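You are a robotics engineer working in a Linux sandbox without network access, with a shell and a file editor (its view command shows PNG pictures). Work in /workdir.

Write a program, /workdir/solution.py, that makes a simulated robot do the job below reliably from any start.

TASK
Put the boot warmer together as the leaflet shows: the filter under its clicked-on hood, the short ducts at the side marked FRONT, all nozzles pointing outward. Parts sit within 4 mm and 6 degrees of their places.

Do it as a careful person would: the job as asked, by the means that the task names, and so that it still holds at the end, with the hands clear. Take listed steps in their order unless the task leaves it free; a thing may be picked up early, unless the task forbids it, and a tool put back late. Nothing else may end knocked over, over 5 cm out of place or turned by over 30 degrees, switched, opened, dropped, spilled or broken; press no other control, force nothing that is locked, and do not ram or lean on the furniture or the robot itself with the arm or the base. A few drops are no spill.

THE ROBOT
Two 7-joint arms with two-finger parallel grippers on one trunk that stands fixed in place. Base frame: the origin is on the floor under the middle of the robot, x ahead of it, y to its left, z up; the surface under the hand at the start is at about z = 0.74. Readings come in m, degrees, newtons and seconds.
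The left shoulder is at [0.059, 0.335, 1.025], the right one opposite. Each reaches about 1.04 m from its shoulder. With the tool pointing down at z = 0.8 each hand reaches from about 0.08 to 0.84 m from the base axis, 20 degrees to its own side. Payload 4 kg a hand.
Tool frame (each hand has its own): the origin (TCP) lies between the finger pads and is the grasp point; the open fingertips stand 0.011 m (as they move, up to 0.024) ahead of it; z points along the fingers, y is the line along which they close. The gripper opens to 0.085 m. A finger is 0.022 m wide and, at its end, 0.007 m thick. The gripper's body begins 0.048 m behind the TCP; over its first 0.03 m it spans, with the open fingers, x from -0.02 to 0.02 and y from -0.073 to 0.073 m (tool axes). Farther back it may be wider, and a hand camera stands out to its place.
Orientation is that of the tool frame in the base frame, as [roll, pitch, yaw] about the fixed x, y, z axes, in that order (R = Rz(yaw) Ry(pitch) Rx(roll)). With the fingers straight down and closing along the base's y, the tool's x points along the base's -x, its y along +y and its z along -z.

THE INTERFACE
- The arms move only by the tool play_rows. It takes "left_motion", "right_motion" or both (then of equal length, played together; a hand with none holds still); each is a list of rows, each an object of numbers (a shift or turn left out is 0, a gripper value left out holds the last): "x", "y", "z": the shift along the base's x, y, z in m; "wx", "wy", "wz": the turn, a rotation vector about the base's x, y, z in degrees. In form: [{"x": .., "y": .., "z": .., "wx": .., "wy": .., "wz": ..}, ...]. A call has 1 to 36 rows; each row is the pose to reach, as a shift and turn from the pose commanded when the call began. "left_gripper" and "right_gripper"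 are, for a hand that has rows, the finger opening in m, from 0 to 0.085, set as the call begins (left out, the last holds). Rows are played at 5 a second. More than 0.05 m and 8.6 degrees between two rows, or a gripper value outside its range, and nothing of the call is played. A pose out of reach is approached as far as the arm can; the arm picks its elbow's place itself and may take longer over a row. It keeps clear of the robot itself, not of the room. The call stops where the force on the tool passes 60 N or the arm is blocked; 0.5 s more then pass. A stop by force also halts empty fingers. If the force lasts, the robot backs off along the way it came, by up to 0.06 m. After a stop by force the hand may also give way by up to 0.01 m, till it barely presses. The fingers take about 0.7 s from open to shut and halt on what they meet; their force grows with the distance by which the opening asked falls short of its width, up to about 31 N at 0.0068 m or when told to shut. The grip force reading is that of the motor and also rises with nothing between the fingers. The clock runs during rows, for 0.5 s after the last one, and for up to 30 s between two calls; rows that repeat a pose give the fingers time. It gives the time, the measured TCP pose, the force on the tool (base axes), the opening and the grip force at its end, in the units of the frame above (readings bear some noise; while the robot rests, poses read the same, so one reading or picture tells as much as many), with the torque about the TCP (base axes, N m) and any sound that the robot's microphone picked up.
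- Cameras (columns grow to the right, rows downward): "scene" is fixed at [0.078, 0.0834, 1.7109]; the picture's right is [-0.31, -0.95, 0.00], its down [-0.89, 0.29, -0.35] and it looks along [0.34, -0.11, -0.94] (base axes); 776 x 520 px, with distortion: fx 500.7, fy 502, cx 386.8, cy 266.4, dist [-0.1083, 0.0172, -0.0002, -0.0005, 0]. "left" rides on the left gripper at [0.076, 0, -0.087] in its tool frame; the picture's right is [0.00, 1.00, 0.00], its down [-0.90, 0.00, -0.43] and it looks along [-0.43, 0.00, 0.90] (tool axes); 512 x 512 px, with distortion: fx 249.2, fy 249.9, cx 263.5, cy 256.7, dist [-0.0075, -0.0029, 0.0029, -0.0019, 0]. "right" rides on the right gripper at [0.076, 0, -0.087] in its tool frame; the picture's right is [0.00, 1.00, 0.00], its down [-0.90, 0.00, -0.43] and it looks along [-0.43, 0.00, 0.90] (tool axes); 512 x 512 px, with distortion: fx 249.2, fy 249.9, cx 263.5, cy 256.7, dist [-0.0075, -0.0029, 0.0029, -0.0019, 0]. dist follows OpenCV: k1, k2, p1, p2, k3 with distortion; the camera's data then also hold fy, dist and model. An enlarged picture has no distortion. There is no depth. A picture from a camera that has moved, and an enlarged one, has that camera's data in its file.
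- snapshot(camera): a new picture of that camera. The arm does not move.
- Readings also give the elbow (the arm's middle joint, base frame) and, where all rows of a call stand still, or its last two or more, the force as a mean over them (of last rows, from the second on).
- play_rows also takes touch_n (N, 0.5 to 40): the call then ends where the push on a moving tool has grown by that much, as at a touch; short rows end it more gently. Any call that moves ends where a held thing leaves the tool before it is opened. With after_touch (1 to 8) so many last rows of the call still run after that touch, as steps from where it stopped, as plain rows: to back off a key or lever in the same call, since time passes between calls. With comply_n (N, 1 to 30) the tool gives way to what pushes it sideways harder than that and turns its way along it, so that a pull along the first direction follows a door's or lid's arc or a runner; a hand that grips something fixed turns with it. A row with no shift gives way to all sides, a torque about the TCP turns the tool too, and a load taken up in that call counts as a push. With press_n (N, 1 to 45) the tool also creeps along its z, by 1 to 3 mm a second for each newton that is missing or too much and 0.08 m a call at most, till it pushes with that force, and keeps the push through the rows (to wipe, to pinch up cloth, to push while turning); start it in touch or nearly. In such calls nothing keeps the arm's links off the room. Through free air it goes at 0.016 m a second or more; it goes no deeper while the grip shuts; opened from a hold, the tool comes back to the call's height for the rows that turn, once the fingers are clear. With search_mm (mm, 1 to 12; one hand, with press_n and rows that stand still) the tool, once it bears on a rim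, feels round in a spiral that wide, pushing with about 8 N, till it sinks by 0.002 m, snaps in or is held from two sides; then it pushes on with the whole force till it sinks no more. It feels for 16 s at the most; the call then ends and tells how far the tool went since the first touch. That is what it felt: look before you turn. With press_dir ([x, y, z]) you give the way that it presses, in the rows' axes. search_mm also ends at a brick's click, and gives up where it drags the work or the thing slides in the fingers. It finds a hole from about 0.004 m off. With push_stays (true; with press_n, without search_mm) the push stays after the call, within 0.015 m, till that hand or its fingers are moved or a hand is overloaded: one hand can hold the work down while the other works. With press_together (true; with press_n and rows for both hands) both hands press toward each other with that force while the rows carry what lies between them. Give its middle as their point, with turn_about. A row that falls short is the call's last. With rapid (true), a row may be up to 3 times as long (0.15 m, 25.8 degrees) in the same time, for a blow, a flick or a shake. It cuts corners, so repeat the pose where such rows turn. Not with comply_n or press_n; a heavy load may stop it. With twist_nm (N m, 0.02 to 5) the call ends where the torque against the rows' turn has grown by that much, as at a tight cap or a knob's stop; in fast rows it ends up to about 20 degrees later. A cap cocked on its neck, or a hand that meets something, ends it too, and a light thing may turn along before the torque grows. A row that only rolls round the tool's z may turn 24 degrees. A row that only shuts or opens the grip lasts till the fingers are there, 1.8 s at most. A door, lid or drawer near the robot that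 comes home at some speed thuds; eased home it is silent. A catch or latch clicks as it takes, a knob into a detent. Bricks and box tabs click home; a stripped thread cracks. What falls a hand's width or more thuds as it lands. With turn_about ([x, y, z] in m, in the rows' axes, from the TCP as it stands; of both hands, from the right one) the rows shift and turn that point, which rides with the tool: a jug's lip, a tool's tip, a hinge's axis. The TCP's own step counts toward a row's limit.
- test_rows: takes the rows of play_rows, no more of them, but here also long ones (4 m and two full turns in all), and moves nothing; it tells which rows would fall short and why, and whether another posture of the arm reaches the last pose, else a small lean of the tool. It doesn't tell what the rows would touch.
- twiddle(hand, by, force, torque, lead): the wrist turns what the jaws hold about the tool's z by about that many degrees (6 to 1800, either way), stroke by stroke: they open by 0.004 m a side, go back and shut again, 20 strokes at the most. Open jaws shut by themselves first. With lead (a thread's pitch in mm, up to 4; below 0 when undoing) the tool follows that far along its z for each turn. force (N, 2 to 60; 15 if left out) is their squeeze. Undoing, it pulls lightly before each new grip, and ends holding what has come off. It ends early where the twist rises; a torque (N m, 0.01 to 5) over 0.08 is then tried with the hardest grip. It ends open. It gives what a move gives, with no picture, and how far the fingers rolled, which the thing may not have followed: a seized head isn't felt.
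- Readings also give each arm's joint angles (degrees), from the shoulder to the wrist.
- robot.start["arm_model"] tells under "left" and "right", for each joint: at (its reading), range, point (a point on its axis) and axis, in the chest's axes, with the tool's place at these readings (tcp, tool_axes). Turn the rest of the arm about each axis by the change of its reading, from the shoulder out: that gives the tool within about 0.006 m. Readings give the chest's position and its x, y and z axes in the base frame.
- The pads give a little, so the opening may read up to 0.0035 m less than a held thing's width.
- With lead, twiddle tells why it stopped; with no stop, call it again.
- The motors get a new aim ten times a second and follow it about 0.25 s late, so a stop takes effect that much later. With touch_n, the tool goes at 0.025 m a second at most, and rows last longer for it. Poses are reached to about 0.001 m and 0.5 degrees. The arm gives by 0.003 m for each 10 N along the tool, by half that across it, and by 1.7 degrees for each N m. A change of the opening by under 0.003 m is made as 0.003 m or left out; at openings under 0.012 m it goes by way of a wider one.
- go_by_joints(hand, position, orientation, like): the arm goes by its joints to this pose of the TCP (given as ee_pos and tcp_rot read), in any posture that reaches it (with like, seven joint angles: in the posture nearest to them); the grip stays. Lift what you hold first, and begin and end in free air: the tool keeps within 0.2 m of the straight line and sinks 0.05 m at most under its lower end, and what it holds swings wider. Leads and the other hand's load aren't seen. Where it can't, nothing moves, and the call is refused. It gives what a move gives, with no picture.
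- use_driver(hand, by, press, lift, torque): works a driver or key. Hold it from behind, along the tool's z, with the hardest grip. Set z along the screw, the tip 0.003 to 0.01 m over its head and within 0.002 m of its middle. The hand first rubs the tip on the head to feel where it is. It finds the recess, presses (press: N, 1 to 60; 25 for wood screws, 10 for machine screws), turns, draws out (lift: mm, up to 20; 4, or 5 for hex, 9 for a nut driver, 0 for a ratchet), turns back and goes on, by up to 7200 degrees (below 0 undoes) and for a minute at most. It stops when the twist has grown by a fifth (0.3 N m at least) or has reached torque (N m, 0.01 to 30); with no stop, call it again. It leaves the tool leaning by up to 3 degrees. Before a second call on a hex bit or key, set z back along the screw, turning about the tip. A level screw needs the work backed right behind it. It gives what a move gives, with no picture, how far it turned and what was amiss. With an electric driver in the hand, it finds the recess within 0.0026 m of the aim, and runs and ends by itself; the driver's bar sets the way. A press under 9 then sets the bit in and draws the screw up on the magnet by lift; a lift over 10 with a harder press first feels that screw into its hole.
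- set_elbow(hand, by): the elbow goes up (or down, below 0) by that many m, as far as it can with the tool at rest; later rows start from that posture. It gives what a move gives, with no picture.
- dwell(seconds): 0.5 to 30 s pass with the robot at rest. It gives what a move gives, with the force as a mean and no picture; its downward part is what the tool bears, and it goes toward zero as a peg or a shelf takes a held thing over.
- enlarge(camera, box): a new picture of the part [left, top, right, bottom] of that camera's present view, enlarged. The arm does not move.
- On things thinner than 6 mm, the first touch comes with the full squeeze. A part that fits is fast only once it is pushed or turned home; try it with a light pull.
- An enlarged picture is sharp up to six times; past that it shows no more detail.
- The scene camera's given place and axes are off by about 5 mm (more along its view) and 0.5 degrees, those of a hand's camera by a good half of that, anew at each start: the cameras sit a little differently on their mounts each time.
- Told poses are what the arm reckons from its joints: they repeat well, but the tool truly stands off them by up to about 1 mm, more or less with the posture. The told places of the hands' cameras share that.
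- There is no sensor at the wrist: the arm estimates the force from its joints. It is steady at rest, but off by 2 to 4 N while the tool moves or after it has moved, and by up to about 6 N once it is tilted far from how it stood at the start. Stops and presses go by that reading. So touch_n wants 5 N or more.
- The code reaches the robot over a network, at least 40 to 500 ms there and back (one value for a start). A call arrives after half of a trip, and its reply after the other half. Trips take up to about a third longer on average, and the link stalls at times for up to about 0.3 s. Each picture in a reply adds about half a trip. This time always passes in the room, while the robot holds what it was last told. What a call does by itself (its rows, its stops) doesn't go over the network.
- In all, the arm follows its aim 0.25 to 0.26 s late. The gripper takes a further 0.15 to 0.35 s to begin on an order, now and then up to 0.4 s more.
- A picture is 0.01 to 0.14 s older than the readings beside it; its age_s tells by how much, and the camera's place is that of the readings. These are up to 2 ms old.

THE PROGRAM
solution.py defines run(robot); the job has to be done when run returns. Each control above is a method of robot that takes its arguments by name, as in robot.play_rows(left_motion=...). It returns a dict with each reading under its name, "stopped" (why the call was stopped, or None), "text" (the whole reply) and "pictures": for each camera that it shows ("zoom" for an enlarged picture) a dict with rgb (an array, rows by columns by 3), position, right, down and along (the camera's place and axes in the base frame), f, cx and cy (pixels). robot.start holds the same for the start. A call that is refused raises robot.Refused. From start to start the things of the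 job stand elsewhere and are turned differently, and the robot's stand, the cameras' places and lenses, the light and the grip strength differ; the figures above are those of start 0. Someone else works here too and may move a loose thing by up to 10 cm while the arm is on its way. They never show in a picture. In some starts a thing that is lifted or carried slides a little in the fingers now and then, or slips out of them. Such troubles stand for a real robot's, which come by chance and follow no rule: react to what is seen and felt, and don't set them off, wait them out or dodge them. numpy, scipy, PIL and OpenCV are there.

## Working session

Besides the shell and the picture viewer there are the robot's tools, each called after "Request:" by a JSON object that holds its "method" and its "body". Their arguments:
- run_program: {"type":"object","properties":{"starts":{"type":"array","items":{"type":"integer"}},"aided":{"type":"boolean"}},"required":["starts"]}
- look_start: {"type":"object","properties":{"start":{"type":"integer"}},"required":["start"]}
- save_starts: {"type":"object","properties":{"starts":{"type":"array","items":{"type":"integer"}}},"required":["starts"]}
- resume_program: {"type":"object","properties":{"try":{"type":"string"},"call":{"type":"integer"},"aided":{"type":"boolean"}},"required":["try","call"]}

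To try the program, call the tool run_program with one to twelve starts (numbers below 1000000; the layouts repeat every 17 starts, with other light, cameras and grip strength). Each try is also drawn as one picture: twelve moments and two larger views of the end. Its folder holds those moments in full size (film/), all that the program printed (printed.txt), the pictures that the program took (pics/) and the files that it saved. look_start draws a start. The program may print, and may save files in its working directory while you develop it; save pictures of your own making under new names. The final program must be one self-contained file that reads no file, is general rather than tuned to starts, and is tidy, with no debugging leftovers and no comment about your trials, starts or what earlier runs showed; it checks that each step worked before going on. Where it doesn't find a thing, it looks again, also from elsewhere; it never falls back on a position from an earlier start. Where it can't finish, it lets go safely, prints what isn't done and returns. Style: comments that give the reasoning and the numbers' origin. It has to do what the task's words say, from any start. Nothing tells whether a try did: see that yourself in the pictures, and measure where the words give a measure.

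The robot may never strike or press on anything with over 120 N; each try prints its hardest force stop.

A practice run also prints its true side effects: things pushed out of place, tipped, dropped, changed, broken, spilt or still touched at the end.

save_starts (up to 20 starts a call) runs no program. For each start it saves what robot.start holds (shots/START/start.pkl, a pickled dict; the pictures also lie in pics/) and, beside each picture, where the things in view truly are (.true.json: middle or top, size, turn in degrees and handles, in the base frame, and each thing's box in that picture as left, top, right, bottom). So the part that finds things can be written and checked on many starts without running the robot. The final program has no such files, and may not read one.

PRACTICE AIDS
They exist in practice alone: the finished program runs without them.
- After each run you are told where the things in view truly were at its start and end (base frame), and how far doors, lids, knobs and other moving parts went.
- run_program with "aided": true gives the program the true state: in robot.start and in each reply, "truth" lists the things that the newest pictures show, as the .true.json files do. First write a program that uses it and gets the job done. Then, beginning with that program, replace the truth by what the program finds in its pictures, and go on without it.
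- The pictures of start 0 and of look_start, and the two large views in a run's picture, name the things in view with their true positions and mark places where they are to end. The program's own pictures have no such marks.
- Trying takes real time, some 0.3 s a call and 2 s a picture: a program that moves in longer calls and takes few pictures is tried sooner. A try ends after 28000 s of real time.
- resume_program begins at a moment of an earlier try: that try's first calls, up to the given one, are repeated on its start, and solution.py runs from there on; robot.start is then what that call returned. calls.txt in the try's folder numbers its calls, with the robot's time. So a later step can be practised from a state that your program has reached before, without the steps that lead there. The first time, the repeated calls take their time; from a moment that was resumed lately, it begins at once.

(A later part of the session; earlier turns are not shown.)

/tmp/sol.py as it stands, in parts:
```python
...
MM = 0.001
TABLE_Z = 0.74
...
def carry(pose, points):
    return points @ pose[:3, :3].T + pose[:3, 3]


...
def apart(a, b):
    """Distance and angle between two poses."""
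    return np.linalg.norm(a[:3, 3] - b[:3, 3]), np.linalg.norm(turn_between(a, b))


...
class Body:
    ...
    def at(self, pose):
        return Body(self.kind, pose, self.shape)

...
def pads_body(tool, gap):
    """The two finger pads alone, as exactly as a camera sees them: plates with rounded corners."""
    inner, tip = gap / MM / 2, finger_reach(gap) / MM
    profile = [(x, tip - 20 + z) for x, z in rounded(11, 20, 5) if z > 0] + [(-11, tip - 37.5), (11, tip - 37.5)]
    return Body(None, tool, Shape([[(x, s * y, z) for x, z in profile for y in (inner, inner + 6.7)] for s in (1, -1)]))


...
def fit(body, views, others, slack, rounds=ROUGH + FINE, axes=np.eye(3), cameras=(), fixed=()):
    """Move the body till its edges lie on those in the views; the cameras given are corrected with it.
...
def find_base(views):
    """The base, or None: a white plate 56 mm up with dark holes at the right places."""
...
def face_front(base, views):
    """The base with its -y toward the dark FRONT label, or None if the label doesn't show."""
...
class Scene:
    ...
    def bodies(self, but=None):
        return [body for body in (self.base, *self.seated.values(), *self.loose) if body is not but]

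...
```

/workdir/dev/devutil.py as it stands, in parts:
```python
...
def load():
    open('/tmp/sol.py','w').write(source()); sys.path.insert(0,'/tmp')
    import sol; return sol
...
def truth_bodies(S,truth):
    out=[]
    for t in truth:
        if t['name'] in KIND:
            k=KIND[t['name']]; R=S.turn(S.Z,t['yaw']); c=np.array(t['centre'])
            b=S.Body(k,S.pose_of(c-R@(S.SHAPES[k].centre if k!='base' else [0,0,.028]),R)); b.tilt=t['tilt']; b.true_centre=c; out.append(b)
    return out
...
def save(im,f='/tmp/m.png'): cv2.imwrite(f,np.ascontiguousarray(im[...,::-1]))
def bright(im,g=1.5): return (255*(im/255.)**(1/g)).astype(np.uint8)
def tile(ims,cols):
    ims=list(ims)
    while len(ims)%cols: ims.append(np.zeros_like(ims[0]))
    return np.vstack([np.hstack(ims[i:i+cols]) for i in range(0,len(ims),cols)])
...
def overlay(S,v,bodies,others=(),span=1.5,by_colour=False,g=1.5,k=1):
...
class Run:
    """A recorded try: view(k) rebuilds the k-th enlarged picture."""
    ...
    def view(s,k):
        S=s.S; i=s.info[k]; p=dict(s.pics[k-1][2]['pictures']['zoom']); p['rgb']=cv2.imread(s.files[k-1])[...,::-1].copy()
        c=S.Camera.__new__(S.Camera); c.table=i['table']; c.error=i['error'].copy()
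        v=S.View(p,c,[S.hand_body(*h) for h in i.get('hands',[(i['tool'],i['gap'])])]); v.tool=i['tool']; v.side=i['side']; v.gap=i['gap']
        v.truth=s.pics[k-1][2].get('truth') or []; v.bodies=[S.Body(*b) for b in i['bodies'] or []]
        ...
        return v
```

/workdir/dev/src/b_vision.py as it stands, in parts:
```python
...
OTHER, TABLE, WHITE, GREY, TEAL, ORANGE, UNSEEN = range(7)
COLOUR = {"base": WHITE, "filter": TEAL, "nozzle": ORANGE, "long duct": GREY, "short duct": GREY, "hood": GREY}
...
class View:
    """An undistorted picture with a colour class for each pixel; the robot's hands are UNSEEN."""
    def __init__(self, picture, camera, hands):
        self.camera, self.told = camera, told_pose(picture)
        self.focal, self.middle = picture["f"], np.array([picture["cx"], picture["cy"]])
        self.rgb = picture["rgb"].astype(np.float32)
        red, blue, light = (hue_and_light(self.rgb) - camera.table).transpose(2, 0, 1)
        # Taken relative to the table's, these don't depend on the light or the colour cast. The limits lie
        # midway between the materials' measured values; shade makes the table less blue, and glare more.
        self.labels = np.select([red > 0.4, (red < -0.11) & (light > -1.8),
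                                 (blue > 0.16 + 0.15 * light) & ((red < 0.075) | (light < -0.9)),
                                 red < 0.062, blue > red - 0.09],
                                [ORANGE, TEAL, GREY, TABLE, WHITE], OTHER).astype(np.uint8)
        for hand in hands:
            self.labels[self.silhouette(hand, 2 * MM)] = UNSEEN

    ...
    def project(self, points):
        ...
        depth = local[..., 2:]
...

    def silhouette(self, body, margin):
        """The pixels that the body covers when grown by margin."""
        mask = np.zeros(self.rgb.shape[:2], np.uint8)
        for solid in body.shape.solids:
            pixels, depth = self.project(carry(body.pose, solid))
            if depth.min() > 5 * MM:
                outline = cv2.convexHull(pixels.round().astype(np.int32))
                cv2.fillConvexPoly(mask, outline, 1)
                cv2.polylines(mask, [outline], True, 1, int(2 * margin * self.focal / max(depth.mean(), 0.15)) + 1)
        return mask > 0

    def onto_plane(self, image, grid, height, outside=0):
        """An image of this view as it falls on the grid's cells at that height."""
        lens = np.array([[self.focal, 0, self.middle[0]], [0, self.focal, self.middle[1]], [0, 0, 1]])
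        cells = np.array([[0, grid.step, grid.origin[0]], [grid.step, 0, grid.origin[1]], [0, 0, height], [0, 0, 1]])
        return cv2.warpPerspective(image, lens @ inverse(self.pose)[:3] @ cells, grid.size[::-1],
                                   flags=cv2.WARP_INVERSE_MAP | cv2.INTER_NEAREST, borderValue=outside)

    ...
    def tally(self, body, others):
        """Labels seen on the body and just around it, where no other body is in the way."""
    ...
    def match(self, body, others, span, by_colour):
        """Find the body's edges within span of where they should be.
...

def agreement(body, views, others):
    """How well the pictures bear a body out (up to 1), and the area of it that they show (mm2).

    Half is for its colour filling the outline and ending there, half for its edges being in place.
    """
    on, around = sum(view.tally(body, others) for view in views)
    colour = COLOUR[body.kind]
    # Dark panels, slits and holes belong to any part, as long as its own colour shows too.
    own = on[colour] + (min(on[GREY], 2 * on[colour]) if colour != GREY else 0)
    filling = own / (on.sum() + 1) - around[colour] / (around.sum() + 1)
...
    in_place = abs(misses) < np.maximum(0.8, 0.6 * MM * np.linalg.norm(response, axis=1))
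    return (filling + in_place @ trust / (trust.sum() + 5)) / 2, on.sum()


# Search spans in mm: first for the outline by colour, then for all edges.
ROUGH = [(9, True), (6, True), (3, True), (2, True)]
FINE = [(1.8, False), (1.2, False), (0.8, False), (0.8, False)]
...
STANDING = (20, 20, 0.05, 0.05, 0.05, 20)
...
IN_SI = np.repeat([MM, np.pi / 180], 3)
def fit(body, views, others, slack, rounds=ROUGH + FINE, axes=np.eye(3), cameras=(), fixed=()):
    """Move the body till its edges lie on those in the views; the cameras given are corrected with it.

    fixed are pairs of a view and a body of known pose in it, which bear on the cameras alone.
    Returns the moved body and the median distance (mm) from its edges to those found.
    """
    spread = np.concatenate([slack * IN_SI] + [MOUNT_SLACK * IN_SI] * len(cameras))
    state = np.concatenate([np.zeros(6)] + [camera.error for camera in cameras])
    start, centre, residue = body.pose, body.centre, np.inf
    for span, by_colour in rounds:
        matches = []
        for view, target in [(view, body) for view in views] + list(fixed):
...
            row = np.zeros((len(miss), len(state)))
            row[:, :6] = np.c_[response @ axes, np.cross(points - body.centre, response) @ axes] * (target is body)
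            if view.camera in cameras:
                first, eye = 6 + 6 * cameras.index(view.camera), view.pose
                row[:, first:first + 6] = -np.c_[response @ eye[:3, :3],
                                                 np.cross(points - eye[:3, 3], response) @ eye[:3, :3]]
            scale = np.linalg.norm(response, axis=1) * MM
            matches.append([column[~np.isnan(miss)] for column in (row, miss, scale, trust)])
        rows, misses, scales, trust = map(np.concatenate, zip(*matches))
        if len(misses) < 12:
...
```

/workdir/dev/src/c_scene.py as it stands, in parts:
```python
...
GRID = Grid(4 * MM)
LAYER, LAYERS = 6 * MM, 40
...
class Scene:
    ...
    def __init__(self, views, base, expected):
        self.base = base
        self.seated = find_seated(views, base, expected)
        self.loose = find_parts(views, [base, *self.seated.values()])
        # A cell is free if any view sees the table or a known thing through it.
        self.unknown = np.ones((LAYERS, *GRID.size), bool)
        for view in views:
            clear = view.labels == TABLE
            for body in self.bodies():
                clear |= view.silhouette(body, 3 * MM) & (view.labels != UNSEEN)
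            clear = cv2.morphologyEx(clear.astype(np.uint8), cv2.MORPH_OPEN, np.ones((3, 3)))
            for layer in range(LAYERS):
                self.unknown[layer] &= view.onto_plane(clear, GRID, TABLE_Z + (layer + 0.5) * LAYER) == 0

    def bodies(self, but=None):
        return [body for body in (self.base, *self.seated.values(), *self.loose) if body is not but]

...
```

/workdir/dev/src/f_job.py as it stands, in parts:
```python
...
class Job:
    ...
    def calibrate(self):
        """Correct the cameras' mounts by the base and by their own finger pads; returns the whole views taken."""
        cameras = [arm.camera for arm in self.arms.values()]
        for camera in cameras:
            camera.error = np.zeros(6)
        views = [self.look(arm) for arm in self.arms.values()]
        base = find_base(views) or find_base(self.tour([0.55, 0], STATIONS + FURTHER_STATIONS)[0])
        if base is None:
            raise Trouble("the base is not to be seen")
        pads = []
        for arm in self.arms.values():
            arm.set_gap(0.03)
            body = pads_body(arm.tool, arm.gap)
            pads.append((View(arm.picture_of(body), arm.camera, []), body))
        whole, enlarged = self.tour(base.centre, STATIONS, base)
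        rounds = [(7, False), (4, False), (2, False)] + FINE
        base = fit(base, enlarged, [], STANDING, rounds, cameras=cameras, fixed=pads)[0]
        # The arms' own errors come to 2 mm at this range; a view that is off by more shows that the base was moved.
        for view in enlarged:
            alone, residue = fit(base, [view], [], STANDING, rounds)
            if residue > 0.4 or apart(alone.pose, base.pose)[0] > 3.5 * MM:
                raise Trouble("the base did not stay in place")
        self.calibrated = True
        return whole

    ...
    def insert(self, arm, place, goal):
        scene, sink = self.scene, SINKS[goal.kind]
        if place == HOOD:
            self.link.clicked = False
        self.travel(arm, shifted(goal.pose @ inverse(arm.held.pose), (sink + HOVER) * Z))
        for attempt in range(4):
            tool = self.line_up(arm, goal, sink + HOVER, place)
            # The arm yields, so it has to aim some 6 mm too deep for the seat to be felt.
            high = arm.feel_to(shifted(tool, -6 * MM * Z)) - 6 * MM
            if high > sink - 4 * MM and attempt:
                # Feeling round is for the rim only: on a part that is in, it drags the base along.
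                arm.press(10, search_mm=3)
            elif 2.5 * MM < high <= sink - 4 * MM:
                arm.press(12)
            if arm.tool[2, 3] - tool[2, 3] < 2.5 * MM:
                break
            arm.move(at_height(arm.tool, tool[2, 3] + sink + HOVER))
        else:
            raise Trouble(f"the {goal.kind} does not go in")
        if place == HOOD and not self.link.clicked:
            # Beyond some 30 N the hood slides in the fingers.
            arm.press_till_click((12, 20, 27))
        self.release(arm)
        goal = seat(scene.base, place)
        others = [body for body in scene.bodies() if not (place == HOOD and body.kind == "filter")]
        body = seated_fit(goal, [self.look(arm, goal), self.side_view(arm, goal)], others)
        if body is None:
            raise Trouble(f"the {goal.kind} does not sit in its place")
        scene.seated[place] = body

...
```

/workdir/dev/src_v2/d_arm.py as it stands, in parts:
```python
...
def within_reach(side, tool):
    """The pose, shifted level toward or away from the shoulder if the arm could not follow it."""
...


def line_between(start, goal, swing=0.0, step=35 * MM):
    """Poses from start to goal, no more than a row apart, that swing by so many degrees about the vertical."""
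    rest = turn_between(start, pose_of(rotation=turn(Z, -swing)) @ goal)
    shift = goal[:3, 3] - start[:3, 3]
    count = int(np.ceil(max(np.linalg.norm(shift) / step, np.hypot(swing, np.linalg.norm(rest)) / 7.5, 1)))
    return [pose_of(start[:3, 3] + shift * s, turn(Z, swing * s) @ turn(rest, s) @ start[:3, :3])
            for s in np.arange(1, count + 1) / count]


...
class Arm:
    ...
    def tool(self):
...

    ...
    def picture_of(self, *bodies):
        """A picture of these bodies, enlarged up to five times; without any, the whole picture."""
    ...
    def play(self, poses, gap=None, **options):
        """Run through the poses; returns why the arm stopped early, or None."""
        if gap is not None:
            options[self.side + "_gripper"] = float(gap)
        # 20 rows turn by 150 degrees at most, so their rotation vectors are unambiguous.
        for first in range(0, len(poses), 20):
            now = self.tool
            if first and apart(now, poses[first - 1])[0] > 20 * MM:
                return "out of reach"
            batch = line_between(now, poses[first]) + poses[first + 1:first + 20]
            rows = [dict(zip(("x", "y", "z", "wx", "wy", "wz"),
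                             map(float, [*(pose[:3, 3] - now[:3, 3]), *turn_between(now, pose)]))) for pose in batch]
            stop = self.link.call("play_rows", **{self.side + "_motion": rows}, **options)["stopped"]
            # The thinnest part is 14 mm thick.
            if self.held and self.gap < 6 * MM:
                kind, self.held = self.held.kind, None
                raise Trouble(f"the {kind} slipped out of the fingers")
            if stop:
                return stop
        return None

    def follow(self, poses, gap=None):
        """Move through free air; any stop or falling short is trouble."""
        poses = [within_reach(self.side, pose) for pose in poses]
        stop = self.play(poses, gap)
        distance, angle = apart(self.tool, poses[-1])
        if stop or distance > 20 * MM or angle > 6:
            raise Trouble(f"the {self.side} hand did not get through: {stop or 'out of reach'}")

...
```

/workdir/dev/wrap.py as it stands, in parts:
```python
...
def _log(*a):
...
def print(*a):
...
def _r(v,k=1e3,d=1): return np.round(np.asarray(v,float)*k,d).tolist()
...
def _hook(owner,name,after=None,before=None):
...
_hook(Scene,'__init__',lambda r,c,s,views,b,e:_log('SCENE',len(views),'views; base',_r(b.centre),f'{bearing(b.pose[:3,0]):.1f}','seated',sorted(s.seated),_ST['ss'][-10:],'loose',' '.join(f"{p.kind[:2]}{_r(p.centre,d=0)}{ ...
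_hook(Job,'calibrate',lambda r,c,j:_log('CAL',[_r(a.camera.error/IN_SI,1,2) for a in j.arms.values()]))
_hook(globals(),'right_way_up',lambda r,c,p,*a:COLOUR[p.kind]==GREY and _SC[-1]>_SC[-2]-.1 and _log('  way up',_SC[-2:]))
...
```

View /tmp/m.png

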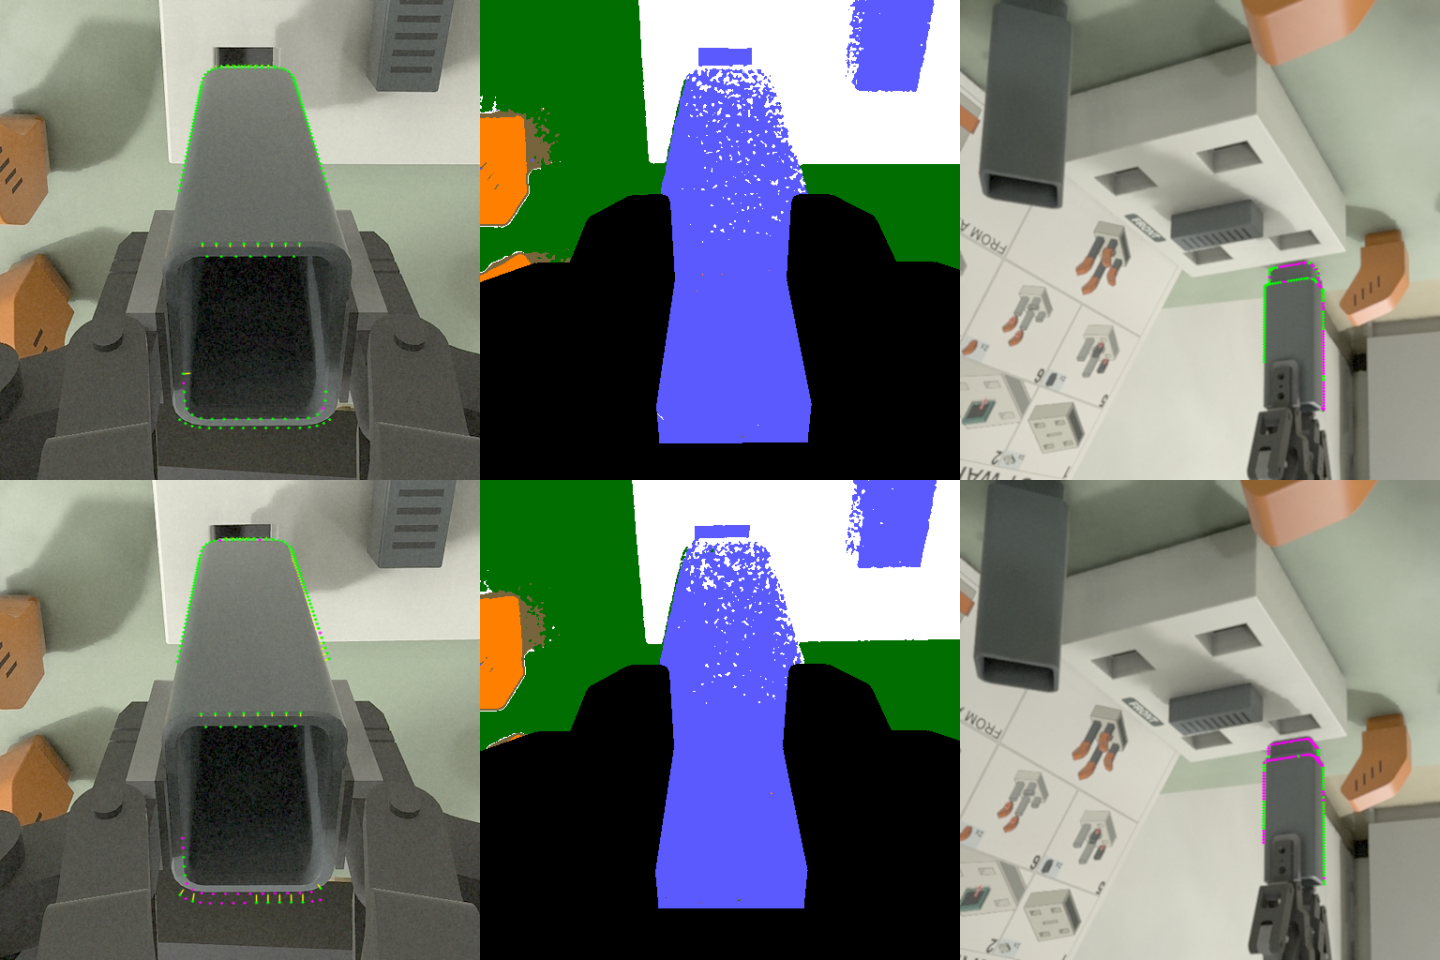

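```bash
cd /workdir/runs; grep -h "CAL" 012_*/log.txt | cut -c1-130; grep -h "refit\|PLAN\|seated?" 012_start23/log.txt | sed 's/\[[0-9., ]*\] vs/vs/' | cut -c1-130 | awk '!/refit base/ || n++%3==0' | head -44
```

```text
[  75.6 c39 p18] CAL [[2.74, 0.35, -3.98, -0.01, -0.19, 0.28], [1.22, 2.23, -2.8, 0.04, -0.1, -0.2]]
[  64.6 c38 p18] CAL [[-1.46, 2.81, 0.36, -0.15, 0.04, 0.26], [-0.69, -0.6, 0.39, -0.01, -0.25, -0.12]]
[  78.1 c40 p18] CAL [[-2.37, 2.64, 2.87, 0.03, -0.12, 0.24], [2.45, 0.68, 1.97, 0.04, 0.12, 0.01]]
[  71.2 c39 p18] CAL [[0.65, 2.71, 4.61, 0.29, 0.05, -0.01], [-0.81, -6.4, -7.55, -0.97, 0.71, -0.13]]
[  73.9 c40 p18] CAL [[-2.63, 1.96, -4.44, -0.18, 0.06, -0.36], [0.74, 1.43, 3.16, 0.15, 0.31, 0.16]]
[  83.6 c40 p18] CAL [[2.89, 4.19, 3.0, 0.05, -0.29, 0.18], [0.11, 2.5, -1.2, 0.26, 0.01, 0.01]]
[  63.7 c39 p18] CAL [[-1.8, 0.97, 1.01, 0.26, 0.02, -0.39], [-1.68, 1.98, 0.72, -0.08, 0.22, -0.23]]
[  64.5 c40 p18] CAL [[-1.6, 1.99, 8.05, 0.24, 0.07, -0.15], [-1.03, 1.59, 6.52, -0.05, 0.56, -0.34]]
[  71.2 c39 p18] PLAN place 0 filter direct right w 14.0 tilt 0 0 from [273.0, 48.0, 765.0] lean 0 to [518.0, -108.0, 787.0] lean 
[ 170.8 c68 p25] PLAN place 0 filter direct right w 14.0 tilt 0 0 from [274.0, 48.0, 765.0] lean 0 to [518.0, -108.0, 787.0] lean 
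[ 266.1 c97 p32] PLAN place 0 filter direct right w 14.0 tilt 0 0 from [274.0, 48.0, 765.0] lean 0 to [518.0, -108.0, 787.0] lean 
[ 297.7 c105 p34]   refit filter [6.1, 0.7, 0.0] 0.4 vs truth [3.7, 1.3, 0.0] yaw -0.1 lean 0.0/0
[ 313.8 c117 p36]   refit base [3.1, 1.2, 0.0] 0.1 vs truth [2.4, 1.8, 2.0] yaw 0.3 lean 0.0/0
[ 333.1 c133 p42]   seated? filter 0.92 ([-0.6, -0.1, 0.5], 0.4) vs truth [3.1, 1.1, 0.1] yaw 0.8 lean 0.0/0
[ 333.1 c133 p42] PLAN place 1 hood direct right w 25.0 tilt 20 20 from [253.0, -119.0, 751.0] lean 0 to [523.0, -108.0, 807.0] le
[ 411.6 c164 p49] PLAN place 1 hood direct right w 25.0 tilt 28 30 from [254.0, -119.0, 754.0] lean 6 to [518.0, -108.0, 806.0] le
[ 506.7 c193 p56] PLAN place 1 hood direct right w 25.0 tilt 20 20 from [253.0, -119.0, 751.0] lean 0 to [518.0, -108.0, 806.0] le
[ 542.8 c201 p58]   refit hood [9.6, 4.6, 0.0] 0.9 vs truth [4.5, 2.9, 0.5] yaw 0.5 lean 0.1/0
[ 567.1 c219 p63]   refit base [-0.6, -0.3, -0.0] 0.1 vs truth [-5.3, -3.4, 1.9] yaw 1.1 lean 0.0/0
[ 584.2 c231 p66]   seated? hood 0.95 ([0.2, 0.6, 0.3], 0.5) vs truth [-6.0, -2.9, -0.5] yaw -0.1 lean 0.1/0
[ 584.2 c231 p66] PLAN place 2 long duct direct right w 32.6 tilt 0 0 from [476.0, 43.0, 801.0] lean 0 to [561.0, -172.0, 840.0] l
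[ 607.5 c240 p68]   refit long duct [5.9, -3.2, 0.0] 2.4 vs truth [4.0, -2.4, 0.5] yaw -0.1 lean 0.0/0
[ 711.4 c282 p78] PLAN place 2 long duct direct right w 32.6 tilt 0 0 from [471.0, 46.0, 801.0] lean 0 to [565.0, -169.0, 840.0] l
[ 802.6 c311 p85] PLAN place 2 long duct direct right w 32.6 tilt 0 0 from [471.0, 46.0, 801.0] lean 0 to [565.0, -169.0, 840.0] l
[ 829.0 c319 p87]   refit long duct [-2.8, 0.7, 0.0] 2.7 vs truth [-4.1, 0.9, 0.5] yaw 1.3 lean 0.0/0
[ 851.2 c335 p92]   refit base [1.6, 0.0, 0.0] 0.1 vs truth [2.0, 0.9, 2.0] yaw 0.6 lean 0.0/0
[ 885.3 c361 p101]   refit base [0.1, 0.1, 0.0] 0.1 vs truth [1.9, 0.8, 2.0] yaw 0.5 lean 0.1/0
[1078.2 c423 p117] PLAN place 2 long duct direct right w 32.6 tilt 0 0 from [475.0, 45.0, 801.0] lean 0 to [565.0, -169.0, 840.0] 
[1118.0 c431 p119]   refit long duct [4.9, -2.3, 0.0] 0.4 vs truth [3.5, -1.5, 0.5] yaw -0.0 lean 0.1/0
[1152.2 c458 p127]   refit base [0.1, -0.4, 0.0] 0.0 vs truth [2.0, 0.4, 2.0] yaw 0.6 lean 0.1/0
[1173.5 c474 p133]   seated? long duct 0.75 ([0.9, -0.4, 2.5], 1.6) vs truth [3.0, 2.2, 0.4] yaw -0.9 lean 0.0/0
[1173.5 c474 p133] PLAN place 3 long duct direct right w 44.6 tilt 0 0 from [540.0, -260.0, 800.0] lean 0 to [559.0, -40.0, 841.0]
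[1189.0 c483 p135]   refit long duct [3.1, -4.0, 0.1] 0.4 vs truth [2.0, -4.4, 0.5] yaw 0.3 lean 0.0/0
[1216.6 c502 p140]   refit base [0.3, 0.4, 0.0] 0.1 vs truth [-3.1, 2.7, 2.0] yaw 0.5 lean 0.1/0
[1229.0 c511 p143]   seated? long duct 0.83 ([0.2, 1.2, 2.4], 1.0) vs truth [-2.4, 3.3, 0.7] yaw 0.3 lean 0.1/0
[1229.0 c511 p143] PLAN place 4 short duct direct right w 32.6 tilt 0 0 from [553.0, -386.0, 771.0] lean 1 to [480.0, -173.0, 813.
[1244.3 c520 p145]   refit short duct [-3.2, 2.2, 0.0] 3.6 vs truth [-3.1, 1.4, -1.8] yaw 2.2 lean 0.7/0
[1346.2 c564 p153] PLAN place 4 short duct direct right w 32.6 tilt 0 0 from [555.0, -388.0, 773.0] lean 0 to [481.0, -176.0, 813.
[1369.0 c572 p155]   refit short duct [-3.9, 3.9, 0.0] 1.4 vs truth [-4.1, 3.8, 0.0] yaw 0.5 lean 0.0/0
[1471.2 c616 p163] PLAN place 4 short duct direct right w 32.6 tilt 0 0 from [555.0, -391.0, 773.0] lean 0 to [482.0, -176.0, 813.
[1493.9 c624 p165]   refit short duct [-3.4, 4.0, 0.0] 2.7 vs truth [-3.4, 3.6, 0.0] yaw -0.2 lean 0.0/0
[1526.2 c648 p173]   seated? short duct 0.8 ([0.0, 0.3, 2.6], 1.0) vs truth [3.2, 1.6, 0.1] yaw 1.2 lean 0.0/0
[1526.2 c648 p173] PLAN place 5 short duct direct left w 32.6 tilt 0 0 from [443.0, 146.0, 773.0] lean 0 to [475.0, -47.0, 813.0] 
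[1548.0 c657 p175]   refit short duct [2.1, 0.9, 0.1] 3.0 vs truth [0.0, 1.6, 0.1] yaw 0.2 lean 0.0/0
[1562.2 c666 p177]   refit base [-2.2, -1.2, 0.0] 0.2 vs truth [0.1, 0.4, 2.0] yaw 0.8 lean 0.0/0
[1579.0 c681 p183]   seated? short duct 0.82 ([-0.3, -0.2, 0.9], 0.5) vs truth [0.2, -0.1, 0.1] yaw -0.2 lean 0.0/0
[1579.0 c681 p183] PLAN place 6 nozzle direct right w 32.6 tilt 0 0 from [378.0, -7.0, 784.0] lean 0 to [579.0, -167.0, 929.0] lea
[1607.9 c690 p185]   refit nozzle [-3.7, -1.0, 0.0] 1.5 vs truth [-5.3, -0.9, -0.2] yaw 0.7 lean 0.0/0
[1643.4 c712 p190]   seated? nozzle 0.71 ([2.3, 0.6, 0.8], 1.3) vs truth [2.0, 1.5, -0.2] yaw 0.8 lean 0.0/0
[1643.4 c712 p190] PLAN place 7 nozzle direct right w 32.6 tilt 0 0 from [421.0, -271.0, 784.0] lean 0 to [568.0, -41.0, 929.0] le
[1656.7 c721 p192]   refit nozzle [3.7, 2.7, 0.0] 0.1 vs truth [3.5, 2.0, -0.2] yaw -0.3 lean 0.0/0
[1680.5 c735 p194]   refit base [-4.2, -2.5, 0.0] 0.4 vs truth [-3.8, -2.2, 2.0] yaw 0.9 lean 0.0/0
```

```bash
cd /workdir/dev; cat > t15.py <<'E'
from devutil import *
import sys
S=load()
def caldata(name):
    R=Run(S,name); V={k:R.view(k) for k in range(3,19)}
    cams={h:[v.camera for v in V.values() if v.side==h][0] for h in('left','right')}
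    for v in V.values(): v.camera=cams[v.side]
    pads=[]
    for k in (5,6):
        v=V[k]; v.labels[:]=S.OTHER; pads.append((v,S.pads_body(v.tool,v.gap)))
    base=S.find_base([V[3],V[4]])
    T=[t for v in V.values() for t in truth_bodies(S,v.truth) if t.kind=='base']
    return base,[V[k] for k in range(8,19,2)],list(cams.values()),pads,T and T[0]
if __name__=='__main__':
    base,enl,cams,pads,T=caldata(sys.argv[1])
    rounds=[(7,False),(4,False),(2,False)]+S.FINE
    ims=[overlay(S,pads[1][0],[pads[1][1]],span=4,g=2.2)]
    print(np.round((base.pose-T.pose)[:3,3]*1e3,1))
    b=S.fit(base,enl,[],S.STANDING,rounds,cameras=cams,fixed=pads)[0]
    print([np.round(c.error/S.IN_SI,2) for c in cams],np.round((b.pose-T.pose)[:3,3]*1e3,1))
    ims+=[overlay(S,p[0],[p[1]],span=1.5,g=2.2) for p in pads[::-1]]+[overlay(S,v,[b],span=3) for v in enl if v.side=='right']
    for c in cams: c.error=np.zeros(6)
    b=S.fit(base,enl,[],S.STANDING,rounds,cameras=cams)[0]
    print('no pads',[np.round(c.error/S.IN_SI,2) for c in cams],np.round((b.pose-T.pose)[:3,3]*1e3,1))
    save(tile([cv2.resize(i,(460,460),interpolation=cv2.INTER_AREA) for i in ims],3))
E
OMP_NUM_THREADS=1 python3 t15.py 012_start23
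```

```text
[-3.6 -2.6  0. ]
[array([ 0.65,  2.71,  4.61,  0.29,  0.05, -0.01]), array([-0.81, -6.4 , -7.55, -0.97,  0.71, -0.13])] [-0.9  0.5  0. ]
no pads [array([ 3.11,  2.29,  5.11,  0.2 , -0.33,  0.22]), array([ 0.07,  2.94, -4.84,  0.2 ,  0.58,  0.12])] [-1.7  0.1  0. ]
```

View /tmp/m.png

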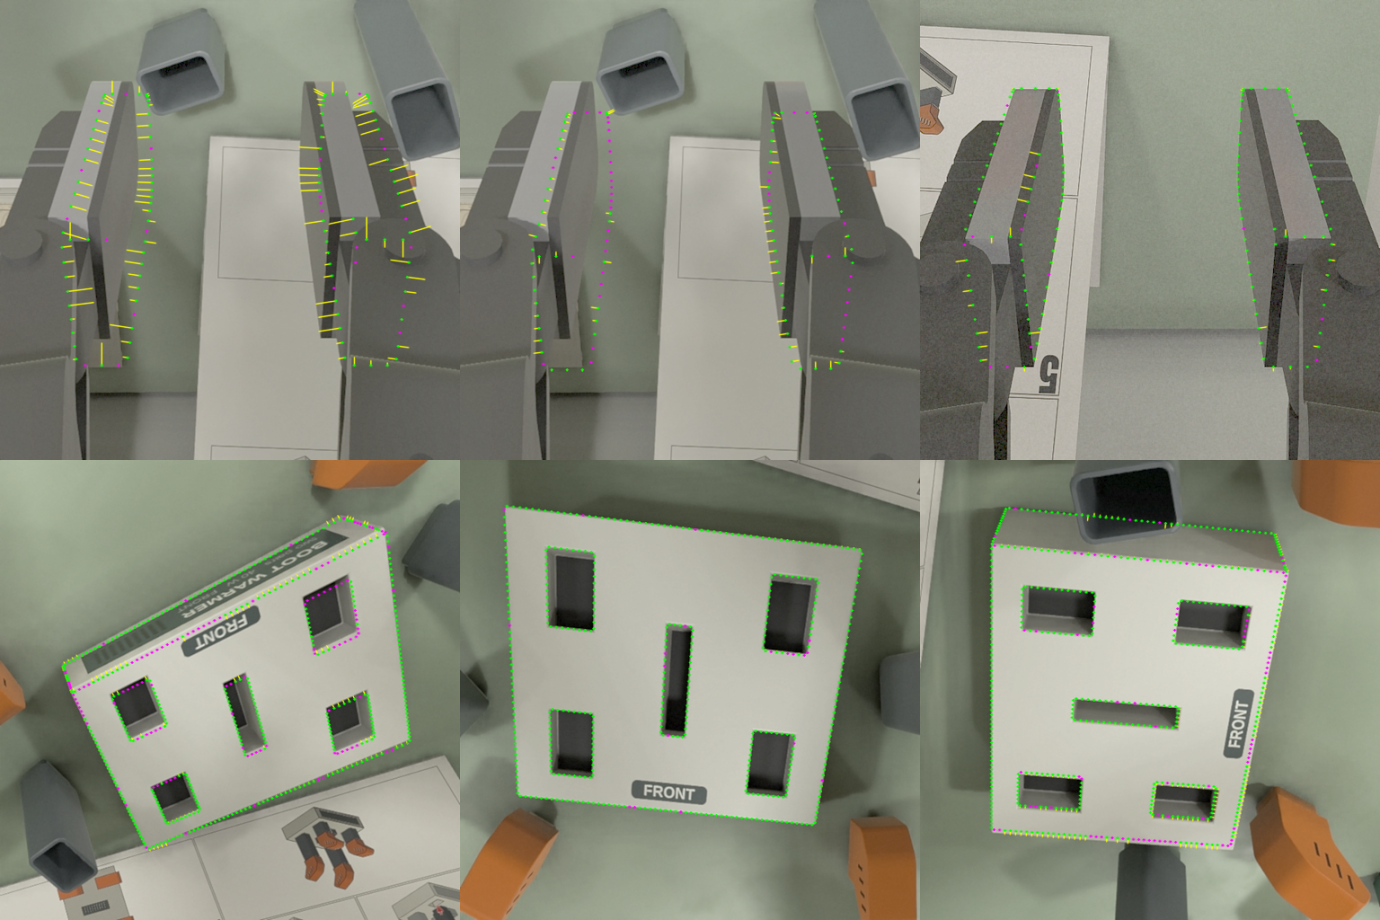

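```bash
cd /workdir/dev; python3 - <<'E'
p='src/b_vision.py'; s=open(p).read()
a=s.index("    def silhouette("); b=s.index("    def onto_plane(")
s=s[:a]+'''    def silhouette(self, body, margin):
        """The pixels that the body covers when grown by margin."""
        mask, nearest = np.zeros(self.rgb.shape[:2], np.uint8), 10 * MM
        for solid in body.shape.solids:
            points = carry(body.pose, solid + margin * np.sign(solid - solid.mean(0)))
            depth = self.project(points)[1] - nearest
            if depth.max() > 0:
                # What reaches behind the camera is cut off just in front of it.
                front, back = np.nonzero((depth[:, None] > 0) & (depth <= 0))
                share = (depth[front] / (depth[front] - depth[back]))[:, None]
                points = np.vstack([points[depth > 0], points[front] + share * (points[back] - points[front])])
                cv2.fillConvexPoly(mask, cv2.convexHull(self.project(points)[0].round().astype(np.int32)), 1)
        return mask > 0

'''+s[b:]
s=s.replace("self.silhouette(hand, 2 * MM)","self.silhouette(hand, 1.5 * MM)")
a=s.index("def agreement("); b=s.index("# Search spans in mm")
s=s[:a]+'''def edges_in_place(body, views, others):
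    """The share of the body's edges that the pictures show within 0.6 mm, or most of a pixel, of their places."""
    _, response, misses, trust = map(np.concatenate, zip(*(view.match(body, others, MM, False) for view in views)))
    return (abs(misses) < np.maximum(0.8, 0.6 * MM * np.linalg.norm(response, axis=1))) @ trust / (trust.sum() + 5)


def agreement(body, views, others):
    """How well the pictures bear a body out (up to 1), and the area of it that they show (mm2).

    Half is for its colour filling the outline and ending there, half for its edges being in place.
    """
    on, around = sum(view.tally(body, others) for view in views)
    colour = COLOUR[body.kind]
    # Dark panels, slits and holes belong to any part, as long as its own colour shows too.
    own = on[colour] + (min(on[GREY], 2 * on[colour]) if colour != GREY else 0)
    # A narrow strip of surroundings says little, so 500 mm2 of neutral ground are counted in.
    filling = own / (on.sum() + 1) - around[colour] / (around.sum() + 500)
    return (filling + edges_in_place(body, views, others)) / 2, on.sum()


'''+s[b:]
s=s.replace('''        for view, target in [(view, body) for view in views] + list(fixed):
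            points, response, miss, trust = view.match(target, others, span * MM, by_colour)
''','''        for view, target in [(view, body) for view in views] + list(fixed):
            reach = span if target is body else min(span, 1.5)
            points, response, miss, trust = view.match(target, others, reach * MM, by_colour)
''')
s=s.replace("fixed are pairs of a view and a body of known pose in it, which bear on the cameras alone.","fixed are pairs of a view and a body of known pose, already lined up with it, that bear on the cameras alone.")
s+='''

def line_up_camera(view, pads):
    """Correct a camera until its own finger pads are where they must be.

    The pads have many parallel edges a few millimetres apart, so the fit is begun from many places.
    """
    camera, results = view.camera, []
    for x, y in itertools.product(np.arange(-6, 7, 2) * MM, repeat=2):
        camera.error = np.array([x, y, 0, 0, 0, 0])
        fit(pads.at(pads.pose), [], [], STANDING, FINE, cameras=[camera], fixed=[(view, pads)])
        results.append((edges_in_place(pads, [view], []), camera.error))
    camera.error = max(results, key=lambda result: result[0])[1]
'''
open(p,'w').write(s)

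p='src/c_scene.py'; s=open(p).read()
s=s.replace('''                self.unknown[layer] &= view.onto_plane(clear, GRID, TABLE_Z + (layer + 0.5) * LAYER) == 0
''','''                self.unknown[layer] &= view.onto_plane(clear, GRID, TABLE_Z + (layer + 0.5) * LAYER) == 0
        # The border stands for all that lies beyond it, such as the robot's trunk.
        self.unknown[:, [0, -1]] = self.unknown[:, :, [0, -1]] = True
''')
open(p,'w').write(s)

p='src/d_arm.py'; s=open(p).read()
s=s.replace('''        poses = [within_reach(self.side, pose) for pose in poses]
        stop''','''        poses = [self.tool] + [within_reach(self.side, pose) for pose in poses]
        poses = [pose for pair in itertools.pairwise(poses) for pose in line_between(*pair, step=45 * MM)]
        stop''')
s=s.replace("/ 7.5, 1)))","/ 7.5, 1) - 1e-6))")
s=s.replace('''            # The thinnest part is 14 mm thick.
            if self.held and self.gap < 6 * MM:''','''            # The thinnest part is 14 mm thick.
            if self.held and (self.gap < 6 * MM or "left the tool" in str(stop)):''')
open(p,'w').write(s)

p='src/f_job.py'; s=open(p).read()
s=s.replace('''            pads.append((View(arm.picture_of(body), arm.camera, []), body))
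''','''            pads.append((View(arm.picture_of(body), arm.camera, []), body))
            line_up_camera(*pads[-1])
''')
s=s.replace('''            if arm.tool[2, 3] - tool[2, 3] < 2.5 * MM:
                break''','''            # The part's height in the fingers is known to 3 mm; a part that is this far in drops home by itself.
            if arm.tool[2, 3] - tool[2, 3] < 5.5 * MM:
                break''')
open(p,'w').write(s)
s=open('wrap.py').read()
s=s.replace("_hook(Job,'calibrate',lambda r,c,j:_log('CAL',[_r(a.camera.error/IN_SI,1,2) for a in j.arms.values()]))","_PADS=[]\n_hook(globals(),'line_up_camera',lambda r,c,v,p:_PADS.append((v,p)))\n_hook(Job,'calibrate',lambda r,c,j:_log('CAL',[_r(a.camera.error/IN_SI,1,2) for a in j.arms.values()],[round(float(edges_in_place(p,[v],[])),2) for v,p in _PADS[-2:]]))")
open('wrap.py','w').write(s)
E
cat > t16.py <<'E'
from t15 import *
import time
for name in sys.argv[1:]:
    base,enl,cams,pads,T=caldata(name); t0=time.time()
    rounds=[(7,False),(4,False),(2,False)]+S.FINE
    for p in pads: S.line_up_camera(*p)
    e0=[round(S.edges_in_place(p,[v],[]),2) for v,p in pads]
    b=S.fit(base,enl,[],S.STANDING,rounds,cameras=cams,fixed=pads)[0]
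    al=[S.fit(b,[v],[],S.STANDING,rounds) for v in enl]
    print(name[4:],*[np.round(c.error/S.IN_SI,1) for c in cams],*e0,*[round(S.edges_in_place(p,[v],[]),2) for v,p in pads],'b',np.round((b.pose-T.pose)[:2,3]*1e3,1),'max',round(max(S.apart(a.pose,b.pose)[0] for a,_ in al)*1e3,1),round(max(r for _,r in al),2),f'{time.time()-t0:.0f}s')
E
cd ../runs; L=($(ls -d 011* 012*)); cd ../dev; OMP_NUM_THREADS=1 python3 t16.py ${L[@]:0:6} > /tmp/a.txt & OMP_NUM_THREADS=1 python3 t16.py ${L[@]:6} > /tmp/b.txt; wait; cat /tmp/a.txt /tmp/b.txt | sed 's/  */ /g'
```

```text
start17 [-1.3 0.6 -1.2 0. -0.2 -0.2] [-0.7 4. 2.1 -0.1 -0. -0.1] 0.89 0.8 0.89 0.74 b [-0.3 0. ] max 0.5 0.15 1s
start19 [-0.9 0.1 0.8 0.3 -0.1 -0.1] [-3.2 0.4 -4.5 0. 0.3 -0.2] 0.87 0.86 0.86 0.8 b [ 0.4 -0. ] max 0.3 0.15 1s
start21 [-2.4 2.6 2.9 0. -0.1 0.2] [ 2.4 0.7 2.2 0.1 0.1 -0. ] 0.9 0.73 0.87 0.71 b [ 0.7 -0.1] max 0.5 0.17 1s
start23 [ 1. 2.6 4.8 0.2 -0.1 0.3] [ 2.2 2.2 -4.8 0.1 0.4 0. ] 0.89 0.77 0.85 0.78 b [-1.7 0.1] max 1.3 0.18 1s
start24 [-2.7 1.9 -4.5 -0.2 0.1 -0.4] [0.7 1.6 3.2 0.2 0.3 0.2] 0.8 0.8 0.72 0.7 b [-0.8 -0.9] max 0.3 0.1 1s
start25 [ 2.9 3.8 2.7 -0. -0.3 0.2] [ 0.1 2.4 -0.8 0.3 0. -0. ] 0.85 0.79 0.87 0.71 b [-0.7 -0.2] max 0.3 0.18 1sTraceback (most recent call last):
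  File "/workdir/dev/t16.py", line 8, in <module>
    b=S.fit(base,enl,[],S.STANDING,rounds,cameras=cams,fixed=pads)[0]
      ~~~~~^^^^^^^^^^^^^^^^^^^^^^^^^^^^^^^^^^^^^^^^^^^^^^^^^^^^^^^
  File "/tmp/sol.py", line 468, in fit
    start, centre, residue = body.pose, body.centre, np.inf
                             ^^^^^^^^^
AttributeError: 'NoneType' object has no attribute 'pose'
Traceback (most recent call last):
  File "/workdir/dev/t16.py", line 8, in <module>
    b=S.fit(base,enl,[],S.STANDING,rounds,cameras=cams,fixed=pads)[0]
      ~~~~~^^^^^^^^^^^^^^^^^^^^^^^^^^^^^^^^^^^^^^^^^^^^^^^^^^^^^^^
  File "/tmp/sol.py", line 468, in fit
    start, centre, residue = body.pose, body.centre, np.inf
                             ^^^^^^^^^
AttributeError: 'NoneType' object has no attribute 'pose'
```

```bash
cd /workdir/dev; sed -i 's/np.uint8), 10 \* MM$/np.uint8), 20 * MM/; s/# What reaches behind the camera is cut off just in front of it./# What reaches behind the camera is cut off just beyond its housing./' src/b_vision.py; cd ../runs; L=($(ls -d 011* 012*)); cd ../dev; OMP_NUM_THREADS=1 python3 t16.py ${L[@]:0:6} > /tmp/a.txt & OMP_NUM_THREADS=1 python3 t16.py ${L[@]:6} > /tmp/b.txt; wait; cat /tmp/a.txt /tmp/b.txt | sed 's/  */ /g'; grep "SCENE\|PRINT" ../runs/012_start21/log.txt | tail -3 | cut -c1-100
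```

```text
start17 [-1.3 0.5 -1.7 0. -0.2 -0.3] [-0.6 3.8 2.2 -0.1 -0.1 0. ] 0.89 0.8 0.87 0.77 b [-0.2 -0.1] max 0.5 0.22 1s
start19 [-1. 0.6 0.6 0.4 -0.1 -0.1] [-3.2 0.3 -4.4 -0. 0.2 -0.2] 0.87 0.86 0.87 0.82 b [ 0.5 -0.1] max 0.4 0.23 2s
start22 [ 1.8 0.3 0.3 0. -0. -0. ] [ 1.2 1.6 0.1 -0.1 0.1 -0.1] 0.85 0.77 0.85 0.73 b [-0.2 0.1] max 1.0 0.16 1s
start26 [ 0.5 1.8 -0.3 -0. 0. 0.1] [-0.7 -0.6 2.6 0. 0.2 -0. ] 0.84 0.76 0.81 0.74 b [ 0.5 -0.2] max 0.8 0.24 1s
start18 [ 2.8 0.3 -4. -0. -0.2 0.3] [ 1.2 2.2 -2.8 0. -0.1 -0.2] 0.87 0.88 0.87 0.89 b [-0.3 -0.1] max 0.3 0.13 1s
start20 [-1.5 2.6 0.4 -0.2 0. 0.3] [-0.7 -0.5 0.4 0. -0.3 -0.1] 0.79 0.78 0.8 0.76 b [ 0.2 -0.6] max 0.5 0.22 1s
start21 [-2.3 2.6 2.8 0. -0.1 0.2] [2.5 0.7 1.9 0. 0.1 0. ] 0.9 0.73 0.88 0.69 b [ 0.7 -0.1] max 0.6 0.2 1s
start23 [ 1. 2.7 4.7 0.2 -0.1 0.3] [ 2.2 2.3 -4.9 0.1 0.4 0.1] 0.89 0.77 0.85 0.72 b [-1.7 0.1] max 1.3 0.21 1s
start24 [-2.6 2. -4.4 -0.2 0.1 -0.4] [0.7 1.5 3.1 0.2 0.3 0.2] 0.8 0.8 0.73 0.75 b [-0.8 -0.9] max 0.3 0.11 1s
start25 [ 2.8 4.2 3.2 0.1 -0.3 0.2] [ 0.1 2.5 -1.2 0.3 0. 0. ] 0.85 0.79 0.88 0.7 b [-0.7 -0.1] max 0.4 0.24 1s
start28 [-1.9 0.9 0.9 0.2 0. -0.4] [-1.7 1.9 0.8 -0.1 0.2 -0.2] 0.77 0.88 0.78 0.87 b [-0.4 0.3] max 0.4 0.14 1s
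start31 [ 1.6 -3.8 -1.1 -0.7 -0.2 -0.3] [-0.8 1.6 6.5 -0. 0.5 -0.2] 0.73 0.77 0.69 0.76 b [ 0.8 -0.7] max 3.4 0.22 1s
[2406.4 c913 p268] PRINT Looking again: the base and its FRONT label are not to be seen.
[2567.1 c957 p282] PRINT Looking again: the base and its FRONT label are not to be seen.
[2574.5 c959 p282] PRINT The boot warmer is put together.
```

```bash
cd /workdir/dev; python3 - <<'E'
p='src/b_vision.py'; s=open(p).read()
s=s.replace('''    camera, results = view.camera, []
    for x, y in itertools.product(np.arange(-6, 7, 2) * MM, repeat=2):
        camera.error = np.array([x, y, 0, 0, 0, 0])
''','''    camera, first, results = view.camera, view.camera.error, []
    for x, y in itertools.product(np.arange(-6, 7, 2) * MM, repeat=2):
        camera.error = first + [x, y, 0, 0, 0, 0]
''')
open(p,'w').write(s)
p='src/f_job.py'; s=open(p).read()
s=s.replace("            line_up_camera(*pads[-1])\n","")
s=s.replace('''        base = fit(base, enlarged, [], STANDING, rounds, cameras=cameras, fixed=pads)[0]
''','''        base = fit(base, enlarged, [], STANDING, rounds, cameras=cameras)[0]
        # From that far, a camera's shift and its tilt look alike; the pads, close by, tell them apart.
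        for view, body in pads:
            line_up_camera(view, body)
        base = fit(base, enlarged, [], STANDING, rounds, cameras=cameras, fixed=pads)[0]
''')
open(p,'w').write(s)
s=open('t16.py').read()
s=s.replace("    for p in pads: S.line","    base=S.fit(base,enl,[],S.STANDING,rounds,cameras=cams)[0]\n    for p in pads: S.line")
open('t16.py','w').write(s)
E
cd ../runs; L=($(ls -d 011* 012*)); cd ../dev; OMP_NUM_THREADS=1 python3 t16.py ${L[@]:0:6} > /tmp/a.txt & OMP_NUM_THREADS=1 python3 t16.py ${L[@]:6} > /tmp/b.txt; wait; cat /tmp/a.txt /tmp/b.txt | sed 's/  */ /g' | cut -d']' -f1,3,4
cat > t17.py <<'E'
from devutil import *
S=load()
R=Run(S,'012_start21'); ks=sorted(R.info)[-14:]; V=[R.view(k) for k in ks]
T=V[0].bodies[0]
b=S.find_base(V); print(b and (np.round((b.pose-T.pose)[:3,3]*1e3,1),S.apart(b.pose,T.pose)))
print(S.face_front(T,V))
ims=[]
for v in V[:9]:
    c=v.project(T.centre)[0].astype(int); x,y=np.clip(c-110,0,512-220)
    ims.append(cv2.resize(bright(v.rgb)[y:y+220,x:x+220],(330,330)))
save(tile(ims,3))
E
OMP_NUM_THREADS=1 python3 t17.py
```

```text
start17 [-1.3 0.7 -1.8 0. -0.1 -0.2] 0.9 0.81 0.85 0.75 b [-0.1 -0.1] max 0.5 0.23 1s
start19 [-1. 0.4 0.6 0.3 -0.1 -0.1] 0.87 0.85 0.88 0.84 b [ 0.5 -0.1] max 0.4 0.22 1s
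start22 [ 1.8 0.3 0.3 0. -0. -0. ] 0.88 0.78 0.85 0.72 b [-0.2 0.1] max 0.8 0.15 1s
start26 [ 0.5 1.7 -0.3 -0. 0. 0.1] 0.85 0.77 0.84 0.7 b [ 0.6 -0.2] max 0.7 0.24 1s
start18 [ 2.7 0.3 -4. -0. -0.2 0.3] 0.91 0.88 0.86 0.86 b [-0.3 -0.1] max 0.3 0.13 1s
start20 [-1.5 2.6 0.4 -0.2 0. 0.3] 0.85 0.81 0.79 0.78 b [ 0.2 -0.6] max 0.6 0.21 1s
start21 [-2.4 2.6 2.9 0. -0.1 0.2] 0.9 0.73 0.86 0.69 b [ 0.7 -0.2] max 0.6 0.19 2s
start23 [ 1. 2.7 4.8 0.3 -0.1 0.3] 0.88 0.79 0.86 0.69 b [-1.7 0.1] max 1.2 0.24 1s
start24 [-2.6 2. -4.4 -0.2 0.1 -0.4] 0.78 0.8 0.76 0.73 b [-0.8 -0.9] max 0.3 0.12 1s
start25 [ 2.8 4.2 3.2 0.1 -0.3 0.2] 0.89 0.78 0.88 0.7 b [-0.7 -0.1] max 0.4 0.23 1s
start28 [-1.8 1. 1. 0.3 0. -0.4] 0.77 0.87 0.76 0.85 b [-0.3 0.4] max 0.4 0.14 1s
start31 [-1.7 2.1 8. 0.2 0.1 -0.1] 0.79 0.77 0.74 0.79 b [ 0.4 -0.3] max 0.3 0.12 1s
(array([-0.5, -0.2, -0. ]), (np.float64(0.000541360925210345), np.float64(0.14592395934258137)))
None
```

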